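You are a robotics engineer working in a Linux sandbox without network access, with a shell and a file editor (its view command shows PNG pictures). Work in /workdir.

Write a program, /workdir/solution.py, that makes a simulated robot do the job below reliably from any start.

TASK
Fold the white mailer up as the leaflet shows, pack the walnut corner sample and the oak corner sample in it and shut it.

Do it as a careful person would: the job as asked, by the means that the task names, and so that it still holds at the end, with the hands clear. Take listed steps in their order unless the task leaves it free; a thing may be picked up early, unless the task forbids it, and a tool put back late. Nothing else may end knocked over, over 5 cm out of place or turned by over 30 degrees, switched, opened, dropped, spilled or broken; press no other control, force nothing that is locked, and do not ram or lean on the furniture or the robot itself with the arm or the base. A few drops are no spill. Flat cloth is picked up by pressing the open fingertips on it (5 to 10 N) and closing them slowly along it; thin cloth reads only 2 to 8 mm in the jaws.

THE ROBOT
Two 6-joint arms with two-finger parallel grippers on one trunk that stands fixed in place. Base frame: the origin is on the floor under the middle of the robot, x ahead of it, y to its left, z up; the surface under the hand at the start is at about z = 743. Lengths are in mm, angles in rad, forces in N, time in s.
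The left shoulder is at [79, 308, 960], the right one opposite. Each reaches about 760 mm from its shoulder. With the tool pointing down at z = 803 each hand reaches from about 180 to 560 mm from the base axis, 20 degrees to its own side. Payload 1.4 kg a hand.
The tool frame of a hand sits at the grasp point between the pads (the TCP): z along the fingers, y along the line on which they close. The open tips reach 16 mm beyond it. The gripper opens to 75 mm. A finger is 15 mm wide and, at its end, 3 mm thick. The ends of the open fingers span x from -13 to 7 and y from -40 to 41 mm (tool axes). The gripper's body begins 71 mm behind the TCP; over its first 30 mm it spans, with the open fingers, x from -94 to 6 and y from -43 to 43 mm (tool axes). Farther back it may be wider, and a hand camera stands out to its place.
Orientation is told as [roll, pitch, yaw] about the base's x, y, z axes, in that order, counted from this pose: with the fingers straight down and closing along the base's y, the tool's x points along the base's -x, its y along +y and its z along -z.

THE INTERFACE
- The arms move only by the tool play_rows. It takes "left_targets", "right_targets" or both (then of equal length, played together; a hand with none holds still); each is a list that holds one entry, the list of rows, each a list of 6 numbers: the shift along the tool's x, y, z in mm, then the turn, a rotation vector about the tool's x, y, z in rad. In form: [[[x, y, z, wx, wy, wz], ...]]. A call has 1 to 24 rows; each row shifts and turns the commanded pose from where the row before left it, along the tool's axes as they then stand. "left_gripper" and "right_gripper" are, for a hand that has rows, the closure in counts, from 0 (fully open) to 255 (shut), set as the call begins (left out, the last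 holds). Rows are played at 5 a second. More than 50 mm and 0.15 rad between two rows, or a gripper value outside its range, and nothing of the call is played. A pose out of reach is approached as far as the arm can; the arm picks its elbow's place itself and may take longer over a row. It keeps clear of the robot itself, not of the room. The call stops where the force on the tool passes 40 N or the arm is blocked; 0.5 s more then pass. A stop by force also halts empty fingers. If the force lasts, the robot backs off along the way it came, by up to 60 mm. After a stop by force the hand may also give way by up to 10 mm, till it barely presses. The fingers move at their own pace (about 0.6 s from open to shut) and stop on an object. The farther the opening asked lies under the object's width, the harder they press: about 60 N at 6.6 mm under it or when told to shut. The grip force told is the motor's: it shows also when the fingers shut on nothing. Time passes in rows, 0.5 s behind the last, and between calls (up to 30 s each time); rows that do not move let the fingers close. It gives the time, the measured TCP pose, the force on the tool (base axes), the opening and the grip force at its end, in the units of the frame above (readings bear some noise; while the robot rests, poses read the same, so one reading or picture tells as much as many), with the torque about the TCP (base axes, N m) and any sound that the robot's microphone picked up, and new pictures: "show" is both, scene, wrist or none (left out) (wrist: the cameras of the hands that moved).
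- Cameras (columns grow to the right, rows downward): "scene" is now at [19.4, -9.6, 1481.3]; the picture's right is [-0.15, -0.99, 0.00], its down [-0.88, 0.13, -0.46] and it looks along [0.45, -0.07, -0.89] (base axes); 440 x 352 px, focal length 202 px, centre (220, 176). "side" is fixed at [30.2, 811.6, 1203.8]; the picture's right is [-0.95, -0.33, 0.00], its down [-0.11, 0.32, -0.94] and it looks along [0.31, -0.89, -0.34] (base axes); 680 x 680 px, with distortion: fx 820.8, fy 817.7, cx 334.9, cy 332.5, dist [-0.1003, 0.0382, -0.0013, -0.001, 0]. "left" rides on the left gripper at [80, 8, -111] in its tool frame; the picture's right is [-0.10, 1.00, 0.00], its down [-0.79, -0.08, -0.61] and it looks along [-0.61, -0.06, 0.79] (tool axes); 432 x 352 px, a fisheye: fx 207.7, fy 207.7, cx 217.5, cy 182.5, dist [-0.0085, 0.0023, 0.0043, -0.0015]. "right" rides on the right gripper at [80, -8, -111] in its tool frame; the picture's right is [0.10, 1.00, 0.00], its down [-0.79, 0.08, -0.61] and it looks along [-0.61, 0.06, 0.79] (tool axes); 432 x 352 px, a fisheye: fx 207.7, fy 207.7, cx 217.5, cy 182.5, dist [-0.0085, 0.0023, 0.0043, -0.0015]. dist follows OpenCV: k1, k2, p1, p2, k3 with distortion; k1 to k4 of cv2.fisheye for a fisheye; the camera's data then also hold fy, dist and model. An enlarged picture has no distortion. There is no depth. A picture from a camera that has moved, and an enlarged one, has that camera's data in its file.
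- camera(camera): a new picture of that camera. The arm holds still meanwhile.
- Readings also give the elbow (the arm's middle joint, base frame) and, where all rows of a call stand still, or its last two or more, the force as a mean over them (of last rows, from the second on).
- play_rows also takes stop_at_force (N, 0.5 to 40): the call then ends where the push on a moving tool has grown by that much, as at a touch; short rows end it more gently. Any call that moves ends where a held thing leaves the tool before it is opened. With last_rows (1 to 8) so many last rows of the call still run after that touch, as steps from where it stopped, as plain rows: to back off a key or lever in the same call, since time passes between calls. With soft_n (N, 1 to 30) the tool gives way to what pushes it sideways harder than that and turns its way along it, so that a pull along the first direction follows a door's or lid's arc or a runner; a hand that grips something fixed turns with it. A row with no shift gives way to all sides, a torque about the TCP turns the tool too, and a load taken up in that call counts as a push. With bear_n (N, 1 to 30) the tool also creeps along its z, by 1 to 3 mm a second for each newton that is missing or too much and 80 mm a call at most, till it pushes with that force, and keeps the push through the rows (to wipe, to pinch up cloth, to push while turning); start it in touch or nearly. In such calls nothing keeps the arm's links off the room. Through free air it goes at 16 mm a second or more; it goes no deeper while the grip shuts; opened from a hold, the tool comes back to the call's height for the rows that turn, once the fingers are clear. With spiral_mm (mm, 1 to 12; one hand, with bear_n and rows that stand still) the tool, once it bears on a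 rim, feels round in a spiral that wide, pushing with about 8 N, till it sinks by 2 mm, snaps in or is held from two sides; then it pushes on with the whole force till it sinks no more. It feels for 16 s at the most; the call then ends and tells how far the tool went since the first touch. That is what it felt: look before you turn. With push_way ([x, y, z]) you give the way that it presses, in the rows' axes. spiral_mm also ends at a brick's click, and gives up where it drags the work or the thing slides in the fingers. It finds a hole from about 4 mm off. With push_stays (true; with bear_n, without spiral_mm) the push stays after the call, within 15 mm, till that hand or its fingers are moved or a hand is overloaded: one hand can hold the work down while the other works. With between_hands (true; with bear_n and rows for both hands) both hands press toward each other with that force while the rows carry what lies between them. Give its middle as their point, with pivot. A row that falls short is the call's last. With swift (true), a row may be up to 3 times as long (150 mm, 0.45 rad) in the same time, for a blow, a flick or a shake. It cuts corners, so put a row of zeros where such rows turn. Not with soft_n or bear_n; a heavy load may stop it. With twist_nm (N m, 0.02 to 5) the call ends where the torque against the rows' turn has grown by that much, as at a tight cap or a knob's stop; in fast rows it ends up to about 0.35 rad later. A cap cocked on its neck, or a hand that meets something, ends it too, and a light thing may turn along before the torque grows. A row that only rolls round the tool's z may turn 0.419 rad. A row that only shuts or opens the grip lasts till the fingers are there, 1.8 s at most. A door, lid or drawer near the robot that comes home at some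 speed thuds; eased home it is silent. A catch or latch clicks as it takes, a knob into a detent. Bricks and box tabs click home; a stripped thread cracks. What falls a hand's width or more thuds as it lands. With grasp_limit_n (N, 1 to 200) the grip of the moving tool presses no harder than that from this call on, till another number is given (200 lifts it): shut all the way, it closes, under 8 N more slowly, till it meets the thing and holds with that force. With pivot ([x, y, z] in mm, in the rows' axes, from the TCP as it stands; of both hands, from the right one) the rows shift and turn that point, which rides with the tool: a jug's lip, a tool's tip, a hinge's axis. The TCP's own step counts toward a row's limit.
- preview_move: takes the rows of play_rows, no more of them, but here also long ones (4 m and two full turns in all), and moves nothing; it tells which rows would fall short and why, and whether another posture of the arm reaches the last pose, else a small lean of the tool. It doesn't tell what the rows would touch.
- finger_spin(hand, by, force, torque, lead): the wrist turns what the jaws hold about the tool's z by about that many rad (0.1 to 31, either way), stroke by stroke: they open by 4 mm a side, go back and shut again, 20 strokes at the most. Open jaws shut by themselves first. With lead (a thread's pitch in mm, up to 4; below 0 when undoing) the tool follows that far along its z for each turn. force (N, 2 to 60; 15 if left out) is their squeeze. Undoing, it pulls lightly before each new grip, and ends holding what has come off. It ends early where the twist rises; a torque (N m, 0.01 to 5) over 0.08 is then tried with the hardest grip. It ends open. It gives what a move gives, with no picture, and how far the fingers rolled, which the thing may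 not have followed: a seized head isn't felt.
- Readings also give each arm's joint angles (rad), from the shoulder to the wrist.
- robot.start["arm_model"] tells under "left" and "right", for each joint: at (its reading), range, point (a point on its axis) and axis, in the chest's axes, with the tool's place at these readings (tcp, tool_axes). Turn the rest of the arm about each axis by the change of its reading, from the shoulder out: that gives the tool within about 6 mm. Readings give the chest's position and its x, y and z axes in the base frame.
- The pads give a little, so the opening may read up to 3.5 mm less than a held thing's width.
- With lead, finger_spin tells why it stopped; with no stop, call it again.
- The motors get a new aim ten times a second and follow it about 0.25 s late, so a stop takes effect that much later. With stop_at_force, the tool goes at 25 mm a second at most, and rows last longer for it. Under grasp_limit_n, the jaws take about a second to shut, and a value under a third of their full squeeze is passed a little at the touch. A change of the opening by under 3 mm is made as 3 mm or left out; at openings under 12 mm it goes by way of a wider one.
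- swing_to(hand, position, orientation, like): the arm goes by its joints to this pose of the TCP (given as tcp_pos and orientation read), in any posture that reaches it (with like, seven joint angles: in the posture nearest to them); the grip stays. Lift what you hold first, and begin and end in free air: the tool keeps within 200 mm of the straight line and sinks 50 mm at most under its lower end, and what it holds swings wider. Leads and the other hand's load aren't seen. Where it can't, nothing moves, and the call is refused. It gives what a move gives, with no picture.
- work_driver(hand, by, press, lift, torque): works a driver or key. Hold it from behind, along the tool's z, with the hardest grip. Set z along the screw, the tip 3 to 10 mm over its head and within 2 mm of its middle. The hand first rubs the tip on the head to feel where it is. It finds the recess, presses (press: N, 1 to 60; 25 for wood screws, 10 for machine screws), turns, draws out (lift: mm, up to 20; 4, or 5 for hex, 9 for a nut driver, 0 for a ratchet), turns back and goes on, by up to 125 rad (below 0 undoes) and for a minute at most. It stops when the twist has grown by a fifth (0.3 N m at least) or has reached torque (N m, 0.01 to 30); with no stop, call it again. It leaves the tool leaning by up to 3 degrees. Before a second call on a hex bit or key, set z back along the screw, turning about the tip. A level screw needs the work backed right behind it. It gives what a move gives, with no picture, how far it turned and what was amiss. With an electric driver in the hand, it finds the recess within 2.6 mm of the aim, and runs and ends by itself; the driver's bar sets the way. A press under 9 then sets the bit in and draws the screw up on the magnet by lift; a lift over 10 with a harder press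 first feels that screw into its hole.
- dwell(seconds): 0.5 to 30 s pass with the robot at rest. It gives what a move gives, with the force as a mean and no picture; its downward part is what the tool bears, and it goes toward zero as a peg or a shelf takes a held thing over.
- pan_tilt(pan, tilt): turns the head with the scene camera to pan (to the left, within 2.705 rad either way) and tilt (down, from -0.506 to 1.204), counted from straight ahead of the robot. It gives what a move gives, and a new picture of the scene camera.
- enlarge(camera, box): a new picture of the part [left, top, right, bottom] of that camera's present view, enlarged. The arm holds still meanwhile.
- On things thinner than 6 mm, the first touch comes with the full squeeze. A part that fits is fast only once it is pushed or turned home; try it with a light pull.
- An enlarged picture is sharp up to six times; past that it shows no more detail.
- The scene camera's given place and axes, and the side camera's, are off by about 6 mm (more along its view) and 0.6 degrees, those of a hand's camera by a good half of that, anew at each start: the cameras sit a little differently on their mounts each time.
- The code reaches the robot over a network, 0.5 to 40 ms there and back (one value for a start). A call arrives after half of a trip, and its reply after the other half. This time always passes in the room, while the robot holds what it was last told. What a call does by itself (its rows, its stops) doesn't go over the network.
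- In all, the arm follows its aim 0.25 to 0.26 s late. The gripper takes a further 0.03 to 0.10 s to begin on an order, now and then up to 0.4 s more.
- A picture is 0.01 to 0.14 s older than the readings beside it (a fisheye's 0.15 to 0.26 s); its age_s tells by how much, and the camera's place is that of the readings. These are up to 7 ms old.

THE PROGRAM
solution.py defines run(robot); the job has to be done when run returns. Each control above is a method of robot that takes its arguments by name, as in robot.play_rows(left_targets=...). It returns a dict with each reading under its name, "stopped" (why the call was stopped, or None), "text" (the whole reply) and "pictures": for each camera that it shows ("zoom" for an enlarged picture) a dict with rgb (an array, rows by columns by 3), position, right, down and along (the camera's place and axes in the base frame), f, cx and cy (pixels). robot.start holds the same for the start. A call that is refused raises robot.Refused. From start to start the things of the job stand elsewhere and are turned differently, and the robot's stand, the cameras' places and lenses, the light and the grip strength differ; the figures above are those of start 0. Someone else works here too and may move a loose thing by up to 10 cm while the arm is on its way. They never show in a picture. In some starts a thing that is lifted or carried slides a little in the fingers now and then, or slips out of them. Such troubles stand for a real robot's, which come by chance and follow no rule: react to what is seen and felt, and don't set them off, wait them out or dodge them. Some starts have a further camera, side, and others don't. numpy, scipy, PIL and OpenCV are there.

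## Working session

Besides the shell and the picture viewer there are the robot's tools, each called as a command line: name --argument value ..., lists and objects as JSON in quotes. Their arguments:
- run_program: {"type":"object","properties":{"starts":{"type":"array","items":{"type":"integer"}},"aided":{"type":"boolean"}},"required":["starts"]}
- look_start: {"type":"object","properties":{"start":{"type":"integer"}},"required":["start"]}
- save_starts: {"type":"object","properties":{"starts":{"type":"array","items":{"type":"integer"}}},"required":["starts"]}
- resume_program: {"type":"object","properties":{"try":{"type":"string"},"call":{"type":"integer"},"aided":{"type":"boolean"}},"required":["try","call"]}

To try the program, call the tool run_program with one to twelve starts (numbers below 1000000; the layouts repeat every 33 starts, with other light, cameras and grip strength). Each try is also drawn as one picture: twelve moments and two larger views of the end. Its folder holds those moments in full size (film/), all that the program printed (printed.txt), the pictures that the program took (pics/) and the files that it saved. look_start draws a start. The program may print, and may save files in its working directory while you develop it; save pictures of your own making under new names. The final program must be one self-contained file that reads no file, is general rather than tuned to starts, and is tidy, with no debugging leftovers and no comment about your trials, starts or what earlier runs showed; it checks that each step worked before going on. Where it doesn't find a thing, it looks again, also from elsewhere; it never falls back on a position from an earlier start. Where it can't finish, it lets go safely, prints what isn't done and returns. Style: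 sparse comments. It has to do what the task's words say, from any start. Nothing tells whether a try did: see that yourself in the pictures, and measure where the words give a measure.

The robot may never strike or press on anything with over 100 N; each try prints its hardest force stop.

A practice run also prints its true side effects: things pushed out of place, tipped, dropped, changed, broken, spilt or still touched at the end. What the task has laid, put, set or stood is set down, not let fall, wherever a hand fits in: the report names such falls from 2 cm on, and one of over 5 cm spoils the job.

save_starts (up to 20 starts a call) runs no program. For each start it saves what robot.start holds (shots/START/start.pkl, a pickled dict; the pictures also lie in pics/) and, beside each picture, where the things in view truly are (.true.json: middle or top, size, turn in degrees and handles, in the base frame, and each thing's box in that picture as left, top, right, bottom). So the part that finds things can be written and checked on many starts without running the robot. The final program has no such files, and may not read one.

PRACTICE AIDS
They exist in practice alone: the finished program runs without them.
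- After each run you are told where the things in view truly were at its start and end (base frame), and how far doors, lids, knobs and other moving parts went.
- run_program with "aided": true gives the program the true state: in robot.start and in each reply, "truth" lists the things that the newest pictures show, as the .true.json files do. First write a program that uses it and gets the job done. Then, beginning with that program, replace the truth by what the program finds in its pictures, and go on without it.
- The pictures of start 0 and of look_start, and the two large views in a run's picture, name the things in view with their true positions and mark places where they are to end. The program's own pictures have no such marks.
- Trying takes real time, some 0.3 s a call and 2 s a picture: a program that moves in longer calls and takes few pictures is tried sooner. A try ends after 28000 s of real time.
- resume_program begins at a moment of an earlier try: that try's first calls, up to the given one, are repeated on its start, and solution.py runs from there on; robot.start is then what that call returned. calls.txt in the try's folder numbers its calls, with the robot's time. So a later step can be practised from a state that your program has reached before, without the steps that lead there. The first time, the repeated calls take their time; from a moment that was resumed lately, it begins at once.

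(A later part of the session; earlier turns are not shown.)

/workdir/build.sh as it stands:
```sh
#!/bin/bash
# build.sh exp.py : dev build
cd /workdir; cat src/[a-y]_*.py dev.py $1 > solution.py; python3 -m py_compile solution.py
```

```bash
cd /workdir && ls && cat go.sh && cat e_lid.py && cat e_full.py && cat src/i_job.py
```

```text
__pycache__
benches.pkl
build.sh
cal.pkl
dev.py
dl.py
dry.py
e.py
e_full.py
e_lid.py
errs.pkl
exp.py
exp1.py
fits.py
forces.py
go.sh
grid.pkl
grid.py
last.sh
lay.pkl
lay.py
lib0.py
lib_old.py
log.txt
m.png
m2.png
mont.py
off.py
p1.py
pics
q.py
runs
scan.py
shots
solution.py
src
st.py
start0
sub.py
sum.sh
t.py
t0.py
t1.py
t2.py
t3.py
t4.py
t5.py
t6.py
t7.py
t8.py
t9.py
tr.py
v0.py
v1.py
v2.py
v3.py
v4.py
v5.py
vres.pkl
#!/bin/bash
cd /workdir; cat lib0.py e.py > exp.py; ./build.sh exp.py && python3 dry.py 2>&1 | tail -25
CK={'122_start19':720,'122_start21':681,'122_start25':722,'122_start18':796}
def which(robot):
    for d,n in CK.items():
        for l in open(f'/workdir/runs/{d}/calls.txt'):
            c=l.split()
            if c[0].isdigit() and abs(float(c[1])-robot.start['time'])<.11 and os.path.exists(f'/workdir/runs/{d}/ck_{c[0]}.pkl'): return f'{d}/ck_{c[0]}.pkl'
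import os
def TR(b):
    b.close_up(apply(b.box,np.array([[-90,-100,0],[90,100,240]])),0); T=Spy.truth; m=T['white mailer']; P=flat_pose(*m['centre'],m['yaw']+90)
    if not hasattr(TR,'D'): TR.D=b.box@inverse(P)
    N=lambda k,d=np.nan:T[k]['now'] if k in T and T[k]['n']==Spy.n else d
    V=inverse(b.box)@TR.D; l=apply(V,T['lid']['centre']) if 'lid' in T else np.zeros(3); a=rad(N('lid')+N('back wall',91)-90)
    f=lambda v:' '.join('%.0f'%x for x in v)
    return f"box {f((V@P)[:2,3])} {heading_of(V@P):.0f} t{m['tilt']} lid {N('lid'):.0f} tuck {N('tuck flap'):.0f} edge {f((l+65*vec(-np.sin(a),0,np.cos(a)))[::2])}"
_take=Hands.take
def take_(b,r): b.gf={h:r.get(h+'_grasp_force') for h in SIDE}; return _take(b,r)
Hands.take=take_
def SEE(b,h,label,at=0):
    if DRY: return
    a=b.arms[h]; f=lambda v:' '.join('%.0f'%x for x in v); P=inverse(b.box)@a.pose
    LOG(label,TR(b),'| pads',*sorted([f(apply(P,a.point+(0,s*a.opening/2,0))[::2])+',' for s in(1,-1)]),'g',b.gf[h])
def run(robot):
    if DRY: return full(robot,'fold_up shut','006_start22/ck_cal.pkl')
    Job.begin=lambda b:LOG(TR(b))
    full(robot,'begin shut',which(robot))
def run(robot): full(robot,'fold_up shut','006_start22/ck_cal.pkl') if DRY else full(robot)
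class Job(Carrier):
    """The folds in the leaflet's order, each looked at and repeated till it has worked."""

    def attempt(self, act):
        try:
            act()
        except Trouble as trouble:
            LOG('TROUBLE', trouble, [f'{f.name}:{f.lineno}' for f in traceback.extract_tb(trouble.__traceback__)[1:]])
            self.withdraw()

    def until(self, what, done, act, tries=6, look=None, least=0):
        look = look or self.look
        for count in range(tries):
            if count >= least and done():
                return
            STAGE(self, what)
            for _ in range(3):
                if self.strayed():
                    self.attempt(self.bring_back)
                    look()
            self.attempt(act)
            look()
        if not done():
            raise Trouble(f'could not {what}')

    def strayed(self):
        if self.home is None or self.angles['lid'] > 35 or 25 < self.angles['front'] < 60:
            return False
        D = inverse(self.home) @ self.box
        return np.linalg.norm(vec(D[0, 3] / 28, D[1, 3] / 40, heading_of(D) / 7)) > 1

    def bring_back(self):
        LOG('BACK', (inverse(self.home) @ self.box)[:2, 3], heading_of(inverse(self.home) @ self.box))
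        self.withdraw()
        if self.angles['front'] > 45:
            self.drag(self.home)
        else:
            self.slide(self.route(self.home))

    def tune_arms(self):
        for hand in SIDE:
            if not (self.calibrate(hand) or self.find_blank() or self.calibrate(hand)):
                raise Trouble(f'the {hand} hand\'s camera does not show the mailer')

    def set_up(self):
        pose, share = match_blank(self.overview(), self.head, self.table)
        self.middle_y = pose[1, 3] if share > 0.5 else 0.
        self.rest()
        self.find_blank()
        self.survey()
        self.tune_arms()
        self.look_at_samples()
        self.arrange()

    def look_at_samples(self):
        def standing():
            return [i for i, pose in enumerate(self.samples) if pose[2, 2] < 0.5]

        self.find_samples()
        self.until('lay a sample flat', lambda: not standing(), lambda: self.topple(standing()[0]), 3, self.find_samples)

    def arrange(self):
        goal = self.work_place()
        LOG('goal', goal[:2, 3], heading_of(goal), self.awkwardness(goal), self.awkwardness(self.box))

        def well_placed():
            return np.sqrt(self.awkwardness(self.box)) < np.sqrt(self.awkwardness(goal)) + 0.8

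        in_place = well_placed()
        route = [self.box] if in_place else self.route(goal)
        kept_clear = self.plan.filled([apply(route[-1], zone) for zone in LOW_ZONES])
        kept_clear |= self.plan.distance(np.max([self.blank_cover(pose) for pose in route], 0)) < 15
        self.until('put the samples aside', lambda: not self.in_the_way(kept_clear), lambda: self.park(kept_clear), 8, self.look_at_samples)
        if not in_place:
            self.until('slide the mailer within reach', well_placed, lambda: self.slide(self.route(goal)), 8, self.find_blank)
            self.tune_arms()
        self.home = self.box

    def look_inside(self):
        self.look()
        self.look_at_samples()

    def fill(self):
        self.rest()
        self.look_inside()
        with suppress(Trouble):
            self.until('pack the samples', lambda: all(map(self.in_slot, self.samples)), self.pack, 9, self.look_inside)
        if sum(map(self.in_tray, self.samples)) < 2:
            raise Trouble('could not pack the samples')

    def bend(self, hand):
        return self.angles[hand + ' top'] + self.angles[hand + ' inner']

    def ears(self, hand):
        return min(self.angles[hand + ' front ear'], self.angles[hand + ' back ear'])

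    def loosen_side(self, hand):
        self.pry_side(hand)
        self.angles.update({hand + ' top': 3, hand + ' inner': 18})
        self.rest(hand)

    def hold_behind_front(self):
        self.press('right', (30, -50), tool_axes(100, 45, -100), 110, 26)
        self.look()

    def loosen_front(self):
        self.hold_behind_front()
        self.pry_front()
        self.angles['front'] = 10
        self.move({'left': shifted(self.arms['left'].goal, self.way((0, 40, 20)))}, 100)

    def raise_front(self):
        self.hold_behind_front()
        self.fold_front()
        self.angles['front'] = 80
        self.lift_off('right')

    def loosen_wing(self):
        self.pry_wing()
        self.angles['left wing'] = 12
        self.rest('left')

    def raise_back(self):
        self.stand_by('left')
        if self.angles['back'] > 28:
            self.reach_under_lid()
        else:
            self.hold_base('right')
            self.look()
            self.slip_under_lid()
            self.angles['back'] = 26
            self.loosen_back()
            self.angles['back'] = 42
        self.press('right', (-20, -163), tool_axes(0, 35, -90), 90, 24)
        self.look()
        if self.angles['back'] < 25:
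            raise Trouble('the lid was not lifted')
        self.fold_back()
        self.angles['back'] = 78
        self.lift_off('right')

    def flatten_wing(self, hand):
        self.hold_base(OTHER[hand], 14)
        self.look()
        self.straighten_wing(hand)
        self.angles[hand + ' wing'] = -2

    def turn_ears(self, hand):
        self.stand_by(hand)
        self.hold_base(OTHER[hand])
        self.look()
        for wall in ('back', 'front'):
            if self.angles[f'{hand} {wall} ear'] < 60:
                self.fold_ear(hand, wall)
                self.angles[f'{hand} {wall} ear'] = 75

    def lift_side(self, hand):
        self.arms[hand].point = TIP
        self.reach(hand, self.side_pose(hand, 255, 5, 62), 90, 0, 2)
        self.look()
        self.raise_side(hand, 0)
        self.angles.update({hand + ' outer': 90, hand + ' front ear': 90, hand + ' back ear': 90})

    def lock_left(self):
        self.stand_by('left')
        self.hold_base('right')
        self.lift_side('left')
        self.move({'left': [self.behind_side('left', t) for t in (70, 50, 35)]}, 60, {'left': NO_PUSH})
        self.angles['left outer'] = 40
        self.lift_off('right', (0, 0, 110))
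        self.look()
        self.straddle_ears('right')
        self.clamp_ears('right', 62, 50, 42)
        self.angles.update(front=84, back=82)
        self.look()
        self.raise_side('left', 35)
        self.clamp_ears('right', 36, 32, 30)
        self.angles.update({'front': 88, 'back': 86, 'left outer': 90})
        self.look()
        self.straddle_side('left')
        self.roll_side('left')
        self.seat_side('left')
        self.move({}, pushes={'right': -5 * EZ})
        self.lift_off('right', (0, 0, 40))

    def square_right_ears(self):
        self.hold_wall('left', -10, 35, 20)
        self.spread_ears('right')
        self.lift_off('right')
        self.lift_off('left', (0, 0, 20))
        self.angles.update({'right front ear': 88, 'right back ear': 88})

    def lock_right(self):
        self.press('left', (0, 52), tool_axes(-90, 24, 120), 95, 24)
        self.lift_side('right')
        self.look()
        self.straddle_side('right')
        self.roll_side('right')
        self.stand_by('left')
        self.seat_side('right')

    def turn_wing(self, hand):
        other = OTHER[hand]
        self.stand_by(hand)
        self.back_lid(other)
        self.fold_wing(hand)
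        self.free_flap(hand, hand + ' wing')
        self.angles[hand + ' wing'] = 90
        self.lean_on_base(other, 19, 4)
        self.lift_off(other, (0, 0, 85))
        self.stand_by(other)

    def fold_up(self):
        angles = self.angles
        for hand in ('right', 'left'):
            self.until(f'loosen the {hand} side', lambda: self.bend(hand) > 9, lambda: self.loosen_side(hand))
        self.until('loosen the left wing', lambda: angles['left wing'] > 7 or angles['back'] > 10, self.loosen_wing)
        self.until('loosen the front wall', lambda: angles['front'] > 8, self.loosen_front)
        self.until('raise the front wall', lambda: angles['front'] > 68, self.raise_front)
        self.until('raise the back wall', lambda: angles['back'] > 66, self.raise_back)
        self.until('flatten the left wing', lambda: angles['left wing'] < 6, lambda: self.flatten_wing('left'), least=1)
        for hand in SIDE:
            self.until(f'turn the {hand} ears in', lambda: self.ears(hand) > 60, lambda: self.turn_ears(hand))
        self.until('lock the left side', lambda: 'left' in self.locked, self.lock_left, 3)
        with suppress(Trouble):
            self.until('square the right ears', lambda: self.ears('right') > 79, self.square_right_ears, 2, least=1)
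        self.until('lock the right side', lambda: 'right' in self.locked, self.lock_right, 3)
        self.fold_wings(83)

    def fold_wings(self, least):
        for hand in ('right', 'left'):
            self.until(f'fold the {hand} wing', lambda: self.angles[hand + ' wing'] > least, lambda: self.turn_wing(hand))

    def open_lid(self, hand, other):
        self.lead_tuck(hand, -38, 50)
        self.lead_tuck(hand, 0, 40)
        self.open(hand, 40)
        self.move({hand: backed(self.arms[hand].goal, 60)}, 80)
        self.lift_off(other, (0, 20 * SIDE[other], 20))

    def tuck_in(self, hand, other):
        self.fold_tuck(hand)
        self.lift_off(other, (0, 20 * SIDE[other], 20))
        slope = self.angles['lid'] + self.angles['tuck']
        self.look()
        self.angles['tuck'] = slope - self.angles['lid']
        SEE(self, hand, 'alone')
        self.straddle_lid(other)
        self.free_tuck(hand)
        self.shut_lid(other)

    def close_lid(self):
        """A lid that stands ajar is first bent back upright."""
        hand, other = ('left', 'right') if self.box[1, 3] < 15 + 6 * heading_of(self.box) else ('right', 'left')
        ajar = self.angles['lid'] > 15
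        self.hold_wall(other, -50 if ajar else -35, 40, 14)
        self.look()
        self.pinch_tuck(hand)
        (self.open_lid if ajar else self.tuck_in)(hand, other)
        self.rest()

    def look_at_lid(self):
        self.look()
        self.look_from_side()

    def shut(self):
        self.fold_wings(80)
        self.until('shut the lid', lambda: self.angles['lid'] > 80, self.close_lid, 7, self.look_at_lid)
        self.rest()
```

```bash
cd /workdir && cat src/g_fold.py
```

```text
# Rolling a side: angles of its two creases, the fingers' places on the inner and outer wall, push inward and down.
# The upper crease is folded first and fully, else the tabs would hang over their slots.
ROLL = ((3, 18, 13, 36, 3, 1), (20, 25, 12, 33, 6.5, 3), (45, 28, 11, 29, 7, 8), (75, 28, 10, 25, 5, 14),
        (100, 28, 10, 23, 3, 21), (100, 36, 20, 25, 2, 8), (100, 42, 32, 26, 2, 6), (100, 48, 40, 22, 2, 5),
        (92, 58, 50, 14, 1, 3))


def crease_moment(width, angle):
    return width * (0.6 + 0.003 * angle)


def outward(panel):
    return np.cross(EZ, PANELS[panel][2])


def across(out, lean, side, flip):
    """Jaws that close along `out`; the wrist leans by `lean` toward `out` and by `side` toward the camera."""
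    heading = deg(np.arctan2(out[1], out[0])) + 90 * flip
    return turn(np.cross(EZ, out) * rad(lean)) @ tool_axes(heading, side, heading + 180)


def backed(T, by):
    return T @ frame(None, (0, 0, -by))


def outer_pad(R, out, opening):
    """The lowest corner of the pad that lies toward `out`, in the tool's axes."""
    return vec(np.clip(-40 * R[2, 0], -6, 6), opening / 2 * np.sign(R[:, 1] @ out), 16)


class Folder(Bench):
    """The single folds. Places and directions are in the axes of the mailer's base."""

    def spot(self, panel, point, angles=None):
        return apply(panel_frames(np.eye(4), {**self.angles, **(angles or {})})[panel], point)

    def at(self, place, R, point=TIP):
        return self.box @ frame(R, vec(*place) - R @ point)

    def way(self, direction):
        return np.asarray(direction, float) @ self.box[:3, :3].T

    def where(self, hand, point=TIP):
        return apply(inverse(self.box) @ self.arms[hand].pose, point)

    def reach(self, hand, T, over, opening, within=None):
        self.travel(hand, T, self.table + over - 16, opening, check=self.check_place)
        if within:
            self.settle(hand, within=within)

    def stroke(self, hand, pose, force, steps, speed=50., **options):
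        return self.move({hand: [pose(t) for t in steps]}, speed, {hand: self.way([force(t) for t in steps])}, **options)

    def press(self, hand, place, R, over, force=20.):
        self.arms[hand].point = TIP
        T = self.at((*place, 0)[:3], R)
        if not self.arms[hand].push.any() or span(T, self.arms[hand].goal) > 10:
            self.reach(hand, shifted(T, 14 * EZ), over, 0, 2)
            self.move({hand: shifted(T, EZ)}, 20)
        self.move({}, pushes={hand: -force * EZ})

    def hold_base(self, hand, force=20.):
        s = SIDE[hand]
        self.press(hand, (-8, 52 * s), tool_axes(-90 * s, 24, 112 * s), 120, force)

    def hold_wall(self, hand, x, lean, force):
        s = SIDE[hand]
        self.press(hand, (x, 101 * s, 65), tool_axes(90 * s, lean, 90 * s), 80, force)
        if self.miss(hand) > 14:
            raise Trouble('the fingers slid off the side wall')

    def lift_off(self, hand, by=(0, 0, 60)):
        self.move({}, pushes={hand: NO_PUSH})
        self.move({hand: shifted(self.arms[hand].goal, self.way(by))}, 100)

    def stand_by(self, hand):
        s = SIDE[hand]
        self.travel(hand, self.at((-30, 230 * s, 130), tool_axes(-90 * s, 22, 90 * s)), self.table + 95)

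    def pry(self, hand, panel, edge, flip, side, angle, inward=3.):
        """One finger stands behind the crease; the other takes the flat panel by its edge and tips it up."""
        arm, out = self.arms[hand], outward(panel)
        R = across(out, 3, side, flip)
        pad, edge = outer_pad(R, out, 75), vec(*edge, -2 * HALF)
        arm.point = pad * (1, 0, 1)
        self.reach(hand, self.at(edge + 4 * out + 10 * EZ, R, pad), 60, 75, 1.5)
        self.move({hand: self.at(edge + 4 * out, R, pad)}, 20)
        self.move({}, pushes={hand: -8 * EZ})
        self.move({hand: self.at(edge + 2 * out, R, pad)}, 20, {hand: self.way(-8 * EZ - 2 * out)}, {hand: 67})
        toe, heel = (pad * (1, s * arm.opening / 75, 1) for s in (1, -1))
        for shove in (5, 8):
            LOG('toe', (self.where(hand, toe) - edge) @ out)
            if (self.where(hand, toe) - edge) @ out > 2:
                self.move({}, pushes={hand: self.way(-7 * EZ - shove * out)})
        arm.point = heel * (1, 0.75, 1)
        self.move({}, pushes={hand: self.way(-19 * EZ - inward * out)})
        r = self.grip(hand, 35, 8)
        LOG('pry', self.where(hand, toe) - edge, arm.opening, r[hand + '_grasp_force'])
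        if arm.opening < 50:
            return
        arm.point, pivot = heel, np.maximum(self.where(hand, heel), (-np.inf, -np.inf, -3))
        self.move({hand: [self.at(pivot, across(out, -t, side, flip), heel) for t in (0, angle / 2, angle)]}, 35)
        LOG('tilted', arm.opening)

    def end_pry(self, hand, panel):
        self.open(hand, 75)
        T = shifted(self.arms[hand].goal, self.way(25 * EZ + 4 * outward(panel)))
        self.move({hand: [T, shifted(T, 25 * EZ)]}, 60, {hand: [NO_PUSH] * 2})

    def pry_side(self, hand):
        s = SIDE[hand]
        self.pry(hand, hand + ' inner', (-10, END_Y * s), -s, 0, 42)
        self.end_pry(hand, hand + ' inner')

    def pry_front(self):
        self.pry('left', 'front', (-129.7, 50), 1, 20, 36, 9)
        self.end_pry('left', 'front')

    def fold_front(self):
        """A pad lifts the loosened wall by its edge and bends it far over, since it springs back."""
        arm, edge, begin = self.arms['left'], vec(-129.7, 62, -HALF), self.angles['front']

        def pose(t, off=0.):
            place = (self.spot('front', edge, {'front': t}) - 13 * EZ if t < 85 else
                     self.spot('front', edge + 13 * EX, {'front': t}))
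            R = across(-EX, np.interp(t, (30, 60, 90, 150), (6, 12, 4, -8)), 18, 1)
            return self.at((place[0] - off, place[1], max(place[2], 0.5)), R, arm.point)

        def force(t):
            return vec(np.interp(t, (10, 30, 60, 85, 140), (9, 7.5, 5, 3.8, 2.5)), 0, np.interp(t, (30, 90, 140), (1, 0, -4)))

        R = across(-EX, 0, 18, 1)
        arm.point = outer_pad(R, -EX, 64)
        self.reach('left', shifted(pose(begin, 8), 20 * EZ), 70, 64, 2)
        self.move({'left': [pose(begin, 8), pose(begin, -1)]}, 25)
        self.move({}, pushes={'left': self.way(force(begin))})
        self.stroke('left', pose, force, np.linspace(begin, max(begin, 75), 8)[1:], 40)
        SEE(self, 'left', 75)
        arm.point = outer_pad(R, -EX, 25)
        self.stroke('left', pose, force, (84, 92, 100, 110, 120, 130, 140, 148), 40, openings={'left': 25})
        SEE(self, 'left', 'front peak')
        self.robot.dwell(seconds=10)
        self.stroke('left', pose, lambda t: force(t) * (t - 90) / 70, (135, 120, 105, 95), 40)
        self.move({'left': [pose(85), pose(72), pose(65, 6)]}, 15, {'left': [NO_PUSH] * 3})
        self.lift_off('left')

    def pin(self, t, y=None, off=0.):
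        """The shut left fingers, lying under the lid while the back wall stands at t."""
        def by(angles, values):
            return np.interp(t, angles, values)
        point = (by((30, 70), (186, 172)), y or by((10, 28), (128, 84)), by((28, 80), (-22, -3)) - off)
        R = tool_axes(by((28, 90), (23, -5)), by((10, 28, 50, 130), (57, 80, 78, 70)), by((28, 90), (113, 85)))
        return self.at(self.spot('back', point, {'back': t}), R, vec(6, 0, 16))

    def pry_wing(self):
        self.pry('left', 'left wing', (205, 151.3), -1, 22, 29)
        self.end_pry('left', 'left wing')

    def slip_under_lid(self):
        """The left fingers get under the lid by way of the loosened wing."""
        self.arms['left'].point = vec(6, 0, 16)
        self.reach('left', self.pin(11, 175), 120, 0, 3)
        self.move({'left': [self.pin(11, 168), self.pin(11, 135)]}, 40, {'left': self.way([(0, 0, -3), (0, -2, -3)])})
        SEE(self, 'left', 'under')
        self.move({'left': [self.pin(17, 130), self.pin(22, 110), self.pin(26)]}, 50,
                  {'left': self.way([(0, 0, 1), (0, -3, 1.5), (0, -3, 1.5)])})
        SEE(self, 'left', 'taken')

    def reach_under_lid(self):
        t = self.angles['back']
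        self.arms['left'].point = vec(6, 0, 16)
        self.reach('left', self.pin(t, 190, 8), 0, 0, 3)
        self.move({'left': [self.pin(t, 84, 8), self.pin(t)]}, 60)

    def push_back(self, end):
        begin = self.angles['back']

        def force(t):
            return vec(-np.sin(rad(t)), 0, np.cos(rad(t))) * np.interp(t - begin, (0, 30), (1, 2.4))
        self.stroke('left', self.pin, force, np.linspace(begin, end, 10)[1:])
        SEE(self, 'left', 'back peak')

    def loosen_back(self):
        self.push_back(88)
        self.move({'left': [self.pin(t) for t in (70, 55, 42)]}, 80, {'left': NO_PUSH})
        self.lift_off('right')

    def fold_back(self):
        self.push_back(146)
        self.robot.dwell(seconds=10)
        self.move({'left': [self.pin(t) for t in (130, 115, 100, 88)]}, 40, {'left': NO_PUSH})
        self.move({'left': [self.pin(80), self.pin(70)]}, 12)
        self.move({'left': [self.pin(62, 84, 10), self.pin(62, 190, 10)]}, 100)

    def pinch_pose(self, hand, panel, point, lean, angles, flip=1):
        """The jaws on both faces of a flap of the raised lid, coming from the side."""
        s, self.arms[hand].point = SIDE[hand], TIP
        R = turn(EY * np.pi / 2) @ tool_axes(-90 * s * flip, lean, 90 * s)
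        return panel_frames(self.box, {**self.angles, **angles})[panel] @ frame(R, vec(*point, 0) - R @ TIP)

    def pinch(self, hand, T, opening, force):
        self.reach(hand, backed(T, 60), 0, opening)
        self.move({hand: T}, 60)
        self.settle(hand, within=3)
        self.grip(hand, 0, force)

    def straighten_wing(self, hand):
        """A wing that leans inward would catch the side wall."""
        panel = hand + ' wing'
        bent, back, flat = (self.pinch_pose(hand, panel, (205, 122 * SIDE[hand]), 60, {panel: t}) for t in (self.angles[panel], -17, -4))
        self.pinch(hand, bent, 60, 6)
        self.move({hand: back}, 40)
        SEE(self, hand, 'wing back', (50, 0, 130))
        self.move({hand: flat}, 40, openings={hand: 40})
        self.move({hand: backed(flat, 60)}, 80)

    def fold_ear(self, hand, wall):
        s, name, arm = SIDE[hand], f'{hand} {wall} ear', self.arms[hand]
        arm.point = vec(-7, 0, 16)

        def pose(t, off=0.):
            place = self.spot(name, (96 if wall == 'back' else -96, 155 * s, -4 - off), {name: t})
            toward = np.interp(t, (0, 40), (108, 132)) if wall == 'back' else 95
            return self.at(place, tool_axes(-(71 + toward / 4) * s, np.interp(t, (20, 80), (55, 44)), toward * s), arm.point)

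        def force(t):
            return panel_frames(np.eye(4), {**self.angles, name: t})[name][:3, 2] * crease_moment(57, t) / 50

        begin = self.angles.get(name, 0)
        self.reach(hand, shifted(pose(begin, 16), self.way((0, 25 * s, 50))), 130, 0)
        self.move({hand: pose(begin, 16)}, 80)
        self.stroke(hand, pose, force, [*np.linspace(begin, 150, 10), 135, 115, 100])
        self.move({hand: [pose(85), pose(70)]}, 15, {hand: [NO_PUSH] * 2})
        self.move({hand: shifted(pose(70, 10), 70 * EZ)}, 100)

    def ear_jaws(self, hand, y, z):
        self.arms[hand].point = vec(-22, 0, -6)
        return self.at((0, y * SIDE[hand], z), tool_axes(90 * SIDE[hand], 52, 90 * SIDE[hand]), self.arms[hand].point)

    def straddle_ears(self, hand):
        s = SIDE[hand]
        corners = np.array([self.spot(f'{hand} {wall} ear', (x, 150 * s, 0)) for wall, x in (('front', -121), ('back', 121))])
        y, z = s * corners[:, 1].mean(), corners[:, 2].max()
        self.reach(hand, self.ear_jaws(hand, y, z + 14), 130, 75, 2.5)
        self.move({hand: self.ear_jaws(hand, y, z - 3)}, 20, {hand: -3 * EZ})
        SEE(self, hand, 'on')

    def clamp_ears(self, hand, *openings):
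        """The jaws draw the two ears of one side together and down, which holds both walls upright."""
        for opening in openings:
            T = self.ear_jaws(hand, np.interp(opening, (30, 32, 62), (86, 92, 112)), 42 + opening / 3)
            self.move({hand: T}, 20, {hand: -8 * EZ}, {hand: opening})
            SEE(self, hand, opening, (20, 0, 30))

    def side_pose(self, hand, y, z, lean, point=TIP):
        s = SIDE[hand]
        return self.at((-18, s * y, z), across(s * EY, lean, np.interp(lean, (20, 50, 75), (20, 16, 8)), -s), point)

    def behind_side(self, hand, t):
        radius, a = np.interp(t, (0, 15, 80), (88, 50, 54)), rad(t)
        return self.side_pose(hand, WALL_Y + radius * np.cos(a) + 3 * np.sin(a),
                              max(4, radius * np.sin(a) - 6 * np.cos(a)), np.interp(t, (10, 40), (62, 78)))

    def raise_side(self, hand, begin):
        def force(t):
            return vec(0, -SIDE[hand] * 2.5, 1.5 * np.cos(rad(t))) * min(1, (t - begin) / 15)
        self.stroke(hand, lambda t: self.behind_side(hand, t), force, np.linspace(begin, 90, 7), 35)
        SEE(self, hand, 'raised', (0, 100 * SIDE[hand], 50))

    def side_jaws(self, hand, top, inner, along, height):
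        s, angles = SIDE[hand], {hand + ' outer': 90, hand + ' top': top, hand + ' inner': inner}
        tips = self.spot(hand + ' inner', (0, s * (INNER_Y + along), -HALF), angles), vec(0, s * (WALL_Y + HALF), height)
        span, middle = tips[0] - tips[1], np.mean(tips, 0)
        return self.side_pose(hand, s * middle[1], middle[2], deg(np.arctan2(span[2], -s * span[1]))), np.linalg.norm(span)

    def straddle_side(self, hand):
        T, opening = self.side_jaws(hand, *ROLL[0][:4])
        self.move({hand: shifted(T, self.way(12 * SIDE[hand] * EY))}, 40, {hand: NO_PUSH})
        self.open(hand, opening)

    def roll_side(self, hand, rows=ROLL):
        """One finger stays on the outer wall; the other wipes the inner wall over and down."""
        for *shape, inward, down in rows:
            T, opening = self.side_jaws(hand, *shape)
            self.move({hand: T}, 35, {hand: self.way((0, -SIDE[hand] * inward, -down))}, {hand: opening}, grasp_limit_n=20)
            SEE(self, hand, f'{shape[:2]}', (0, 100 * SIDE[hand], 50))

    def squeeze_side(self, hand):
        """The tabs scrape over the base; tilting the shut jaws then draws them into the slots."""
        out, other = self.way((0, SIDE[hand], 0)), self.arms[OTHER[hand]]
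        hold, opening = other.push, other.opening
        self.move({hand: self.side_pose(hand, 97, 13, -8)}, 20, {hand: 2 * out}, {hand: 34})
        for lean in (-15, -22):
            self.move({hand: self.side_pose(hand, 103, 14, -3)}, 20, {hand: 3 * out}, {hand: 0}, grasp_limit_n=200)
            SIDES(self, hand, 'squeezed')
            self.move({}, pushes={other.hand: hold / 4}, openings={other.hand: opening + 5})
            self.move({hand: self.side_pose(hand, 105, 50, lean, vec(-13, 0, -18))}, 20, {hand: 0.8 * lean * EZ})
            SIDES(self, hand, 'tilted')
            self.move({}, pushes={hand: -5 * EZ, other.hand: hold}, openings={other.hand: opening})
            self.move({hand: self.side_pose(hand, 105, 20, 0)}, 40, {hand: NO_PUSH}, {hand: 45})
            SIDES(self, hand, 'open')

    def seat_side(self, hand):
        self.heard = ''
        self.angles.update({hand + ' outer': 90, hand + ' top': 90, hand + ' inner': 90})
        for _ in range(4):
            self.squeeze_side(hand)
            if 'click' in self.heard or DRY:
                self.locked.add(hand)
                self.angles.update(dict.fromkeys(self.locked_creases(), 90), front=89.5, back=89.5)
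                self.lift_off(hand)
                return
            self.roll_side(hand, ROLL[:4:-1] + ROLL[4:])
        raise Trouble('the tabs did not click')

    def spread_ears(self, hand):
        """The jaws pass between the two ears and open, which bends both far over."""
        s, arm = SIDE[hand], self.arms[hand]
        arm.point, R = vec(6, 0, 0), turn(-EY * rad(9)) @ tool_axes(90 * s, 10, 90 * s)

        def go(y, opening, speed, push=0.):
            self.move({hand: self.at((1, s * y, 35), R, arm.point)}, speed, {hand: self.way((0, -s * push, 0))}, {hand: opening})
            SEE(self, hand, y)
        self.reach(hand, self.at((1, s * 140, 35), R, arm.point), 90, 36, 2.5)
        for step in ((85, 36, 50, 3), (70, 55, 30, 3), (52, 75, 30, 2), (70, 75, 20), (85, 55, 15), (130, 40, 15)):
            go(*step)

    def back_lid(self, hand):
        """Presses the base down, with the wrist as a stop before the upright lid."""
        place = vec(-18, 30 * SIDE[hand], 20)
        covered = any(cKDTree(apply(pose, SAMPLE_TOP)).query(apply(self.box, place))[0] < 12 for pose in self.samples)
        self.press(hand, place * (1, 1, covered), tool_axes(0, 19, 180), 85, 8)
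        self.lean_on_base(hand, 10, 20)

    def lean_on_base(self, hand, lean, force):
        T = self.at(apply(inverse(self.box) @ self.arms[hand].goal, TIP), tool_axes(0, lean, 180))
        self.move({hand: T}, 40, {hand: -force * EZ})

    def flap_pose(self, hand, panel, t, opening, off=0.):
        """The jaws astride a wing's crease, with the front pad's end on the wing."""
        s = SIDE[hand]
        R, point = tool_axes(90 * s, 55, 90 * s), (203, 135 * s, -HALF - off)
        self.arms[hand].point = vec(3, -np.sign(R[0, 1]) * opening / 2, 16)
        return self.at(self.spot(panel, point, {panel: t}), R, self.arms[hand].point)

    def squeeze_flap(self, hand, panel, push):
        for t in (130, 150, 175):
            opening = 42 * np.sin(rad(t)) + 2 if t < 170 else 0
            self.move({hand: self.flap_pose(hand, panel, t, max(opening, 8))}, 30,
                      {hand: self.way(push) * (175 - t) / 50}, {hand: opening})
            SEE(self, hand, t, (50, 0, 130))

    def free_flap(self, hand, panel):
        for t, opening in ((150, 26), (130, 44), (110, 64), (85, 75)):
            self.move({hand: self.flap_pose(hand, panel, t, opening)}, 20, {hand: NO_PUSH}, {hand: opening})
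            SEE(self, hand, t, (50, 0, 130))
        self.move({hand: backed(self.arms[hand].goal, 50)}, 80)

    def fold_wing(self, hand):
        panel = hand + ' wing'
        begin = self.angles.get(panel, 0)

        def force(t):
            return 2.2 * vec(-np.cos(rad(t - 10)), -SIDE[hand] * np.sin(rad(t - 10)), 0)

        T = self.flap_pose(hand, panel, begin, 58, 18)
        self.reach(hand, backed(T, 50), 0, 58)
        self.move({hand: T}, 80)
        self.stroke(hand, lambda t: self.flap_pose(hand, panel, t, 58), force, np.linspace(begin, 112, 8)[1:])
        self.squeeze_flap(hand, panel, (0, -2 * SIDE[hand], 0))

    def tuck_pose(self, hand, lid, tuck):
        return self.pinch_pose(hand, 'tuck', (290, 73 * SIDE[hand]), 79, {'lid': lid, 'tuck': tuck}, -1)

    def pinch_tuck(self, hand):
        lid, tuck = self.angles['lid'], self.angles['tuck']
        self.pinch(hand, self.tuck_pose(hand, lid, tuck), np.interp(tuck, (0, 70), (50, 26)), 200)

    def lead_tuck(self, hand, lid, tuck, push=NO_PUSH):
        steps = np.linspace((self.angles['lid'], self.angles['tuck']), (lid, tuck), 10)[1:]
        pushes = np.linspace(self.arms[hand].push, self.way(push), 10)[1:]
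        self.move({hand: [self.tuck_pose(hand, *angles) for angles in steps]}, 80, {hand: pushes})
        self.angles.update(lid=lid, tuck=tuck)
        SEE(self, hand, 'twist', (50, 0, 130))

    def fold_tuck(self, hand):
        """Turns the pinched tuck flap till it slopes down, and lets its crease slacken."""
        self.lead_tuck(hand, 2, 109, (1.5, 0, -2))
        self.robot.dwell(seconds=15)
        self.lead_tuck(hand, 7, 102, (1, 0, -6))

    def lid_jaws(self, hand, lid, tuck, on_tuck, gap=0.):
        """The jaws astride the edge where lid and tuck flap meet: pose and opening."""
        s, angles = SIDE[hand], {'lid': lid, 'tuck': tuck}
        tips = (self.spot('lid', (TUCK_X - np.interp(lid, (0, 60), (max(10, tuck - 102), 36)), 20 * s, -HALF - gap), angles),
                self.spot('tuck', (TUCK_X + on_tuck, 20 * s, -HALF), angles))
        span = tips[0] - tips[1]
        R = turn(-EY * np.arctan2(span[2], span[0])) @ tool_axes(-87 * s, np.interp(lid, (0, 50), (62, 40)), 95 * s)
        self.arms[hand].point = vec(5, 0, 16)
        return self.at(np.mean(tips, 0), R, self.arms[hand].point), np.linalg.norm(span)

    def straddle_lid(self, hand):
        T, opening = self.lid_jaws(hand, self.angles['lid'], self.angles['tuck'], 42, 8)
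        self.reach(hand, shifted(T, 25 * EZ), 0, opening, 2.5)
        self.move({hand: T}, 20, {hand: -5 * EZ})
        SEE(self, hand, 'on', (50, 0, 130))

    def free_tuck(self, hand):
        free = shifted(self.arms[hand].goal, -7 * panel_frames(self.box, self.angles)['tuck'][:3, 2])
        self.move({hand: free}, 20, {hand: NO_PUSH}, {hand: 19})
        self.move({hand: backed(free, 60)}, 80)
        self.stand_by(hand)

    def lid_lag(self, hand):
        """By how many degrees about the lid's crease the hand trails its aim."""
        arm, hinge = self.arms[hand], self.spot('back', (LID_X, 0, 0))
        aim, now = (apply(inverse(self.box) @ T, arm.point) - hinge for T in (arm.goal, arm.pose))
        return deg(np.arctan2(-aim[0], aim[2]) - np.arctan2(-now[0], now[2]))

    def swing_lid(self, hand, lid, extra=0.):
        T, opening = self.lid_jaws(hand, lid, 123, 37)
        self.move({hand: T}, 40, {hand: -(np.interp(lid, (0, 60), (6, 2)) + extra) * EZ}, {hand: opening})
        LOG('lid', lid, self.lid_lag(hand), self.arms[hand].squeeze)
        SEE(self, hand, f'{lid:.0f}', (0, 0, 100))

    def lower_lid(self, hand):
        """The jaws keep the tuck flap bent till its edge is behind the front wall. False if the lid catches."""
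        for lid in (*np.linspace(self.angles['lid'], 60, 5), 70):
            self.swing_lid(hand, lid)
            if self.lid_lag(hand) > 25:
                return False
        for extra in (2, 4, 6):
            if self.lid_lag(hand) > 2:
                self.swing_lid(hand, 70, extra)
        return self.lid_lag(hand) < 15

    def shut_lid(self, hand):
        if self.lower_lid(hand):
            for lid, tuck, along in ((74, 116, 30), (77, 100, 24), (80, 75, 20), (84, 40, 18), (90, 10, 16)):
                T, opening = self.lid_jaws(hand, lid, tuck, along)
                self.move({hand: T}, 30, {hand: -4 * EZ}, {hand: opening})
                SEE(self, hand, lid, (0, 0, 60))
            self.move({}, pushes={hand: -9 * EZ})
            SEE(self, hand, 'home', (0, 0, 60))
            self.angles.update(lid=90, tuck=90)
        else:
            for lid in (40, 20, 8):
                self.swing_lid(hand, lid)
            self.angles.update(lid=15, tuck=70)
        self.move({hand: shifted(self.arms[hand].goal, 25 * EZ)}, 30, {hand: NO_PUSH}, {hand: 75})
        self.lift_off(hand, (0, 0, 45))
```

```bash
cd /workdir && cp e_lid.py e.py && ./go.sh
```

```text
CMD slab 21 left ['run:2511', 'full:2469', 'fold_up:2217', 'until:2014', 'attempt:1999', 'lock_left:2174', 'roll_side:1521']
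TIGHT ['close_lid:2251', 'pinch_tuck:1613', 'pinch:1439'] left relax [-2. -4.  1.] gap 261 [ 68.  73. 223.]
dry ok
```

resume_program --try "122_start19" --call 720 --aided true

```text
start 19: the program ran to its end; ended at 1305 s after 65 calls; force stops 0; side effects: none; picture: runs/127_start19/film.png
truly, at the start (base frame, mm): white mailer middle [346.0, 83.0, 746.0], turned -81.0 degrees; walnut corner sample middle [447.0, 436.0, 754.0], turned 119.0 degrees; white mailer inside top [350.0, 84.0, 747.0], turned -81.0 degrees; oak corner sample middle [484.0, -266.0, 754.0], turned -152.0 degrees; white mailer left inner wall middle [313.0, 290.0, 746.0], turned to -0.0 degrees (shut 90.0, open 0.0); white mailer left wall top middle [318.0, 256.0, 746.0], turned to -0.0 degrees (shut 90.0, open 0.0); white mailer left outer wall middle [324.0, 221.0, 746.0], turned to 0.0 degrees (shut 90.0, open 0.0); white mailer left back ear middle [420.0, 232.0, 746.0], turned to 0.0 degrees (shut 90.0, open 0.0); white mailer right front ear middle [272.0, -65.0, 746.0], turned to -0.0 degrees (shut 90.0, open 0.0); white mailer left front ear middle [229.0, 201.0, 746.0], turned to -0.0 degrees (shut 90.0, open 0.0); white mailer left lid wing middle [521.0, 233.0, 746.0], turned to 0.0 degrees (shut 90.0, open 0.0); white mailer right wall top middle [374.0, -90.0, 746.0], turned to -0.0 degrees (shut 90.0, open 0.0); white mailer right outer wall middle [369.0, -55.0, 746.0], turned to 0.0 degrees (shut 90.0, open 0.0); white mailer right inner wall middle [380.0, -123.0, 746.0], turned to -0.0 degrees (shut 90.0, open 0.0); white mailer back wall middle [443.0, 99.0, 746.0], turned to 0.0 degrees (shut 90.0, open 0.0); white mailer front wall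 middle [250.0, 67.0, 746.0], turned to 0.0 degrees (shut 90.0, open 0.0)
truly, at the end (base frame, mm): white mailer middle [402.0, 78.0, 746.0], turned -82.0 degrees; walnut corner sample middle [405.0, 53.0, 757.0], turned 97.0 degrees; white mailer inside top [406.0, 79.0, 747.0], turned -82.0 degrees; oak corner sample middle [409.0, 93.0, 757.0], turned -84.0 degrees; shirt mount middle [249.0, 733.0, 743.0], turned -83.0 degrees; white mailer left wall top middle [388.0, 183.0, 809.0], turned to 92.5 degrees (shut 90.0, open 0.0); white mailer left outer wall middle [387.0, 186.0, 778.0], turned to 89.6 degrees (shut 90.0, open 0.0); white mailer left lid wing middle [389.0, 174.0, 783.0], turned to 90.5 degrees (shut 90.0, open 0.0); white mailer right wall top middle [416.0, -26.0, 809.0], turned to 91.7 degrees (shut 90.0, open 0.0); white mailer right outer wall middle [416.0, -29.0, 778.0], turned to 89.6 degrees (shut 90.0, open 0.0); white mailer right inner wall middle [415.0, -22.0, 778.0], turned to 87.7 degrees (shut 90.0, open 0.0)
truly, parts that move: white mailer left inner wall turns from 90 (shut) to 0 (open) degrees: -0 at the start, -0 to 86.8 on the way, 86.8 at the end; white mailer left wall top turns from 90 (shut) to 0 (open) degrees: -0 at the start, -0 to 92.6 on the way, 92.5 at the end; white mailer left outer wall turns from 90 (shut) to 0 (open) degrees: 0 at the start, 0 to 90.1 on the way, 89.6 at the end; white mailer left back ear turns from 90 (shut) to 0 (open) degrees: 0 at the start, 0 to 0 on the way, 0 at the end; white mailer right front ear turns from 90 (shut) to 0 (open) degrees: -0 at the start, -0 to -0 on the way, -0 at the end; white mailer left front ear turns from 90 (shut) to 0 (open) degrees: -0 at the start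, -0 to -0 on the way, -0 at the end; white mailer left lid wing turns from 90 (shut) to 0 (open) degrees: 0 at the start, 0 to 90.7 on the way, 90.5 at the end; white mailer right wall top turns from 90 (shut) to 0 (open) degrees: -0 at the start, -0 to 91.7 on the way, 91.7 at the end
```

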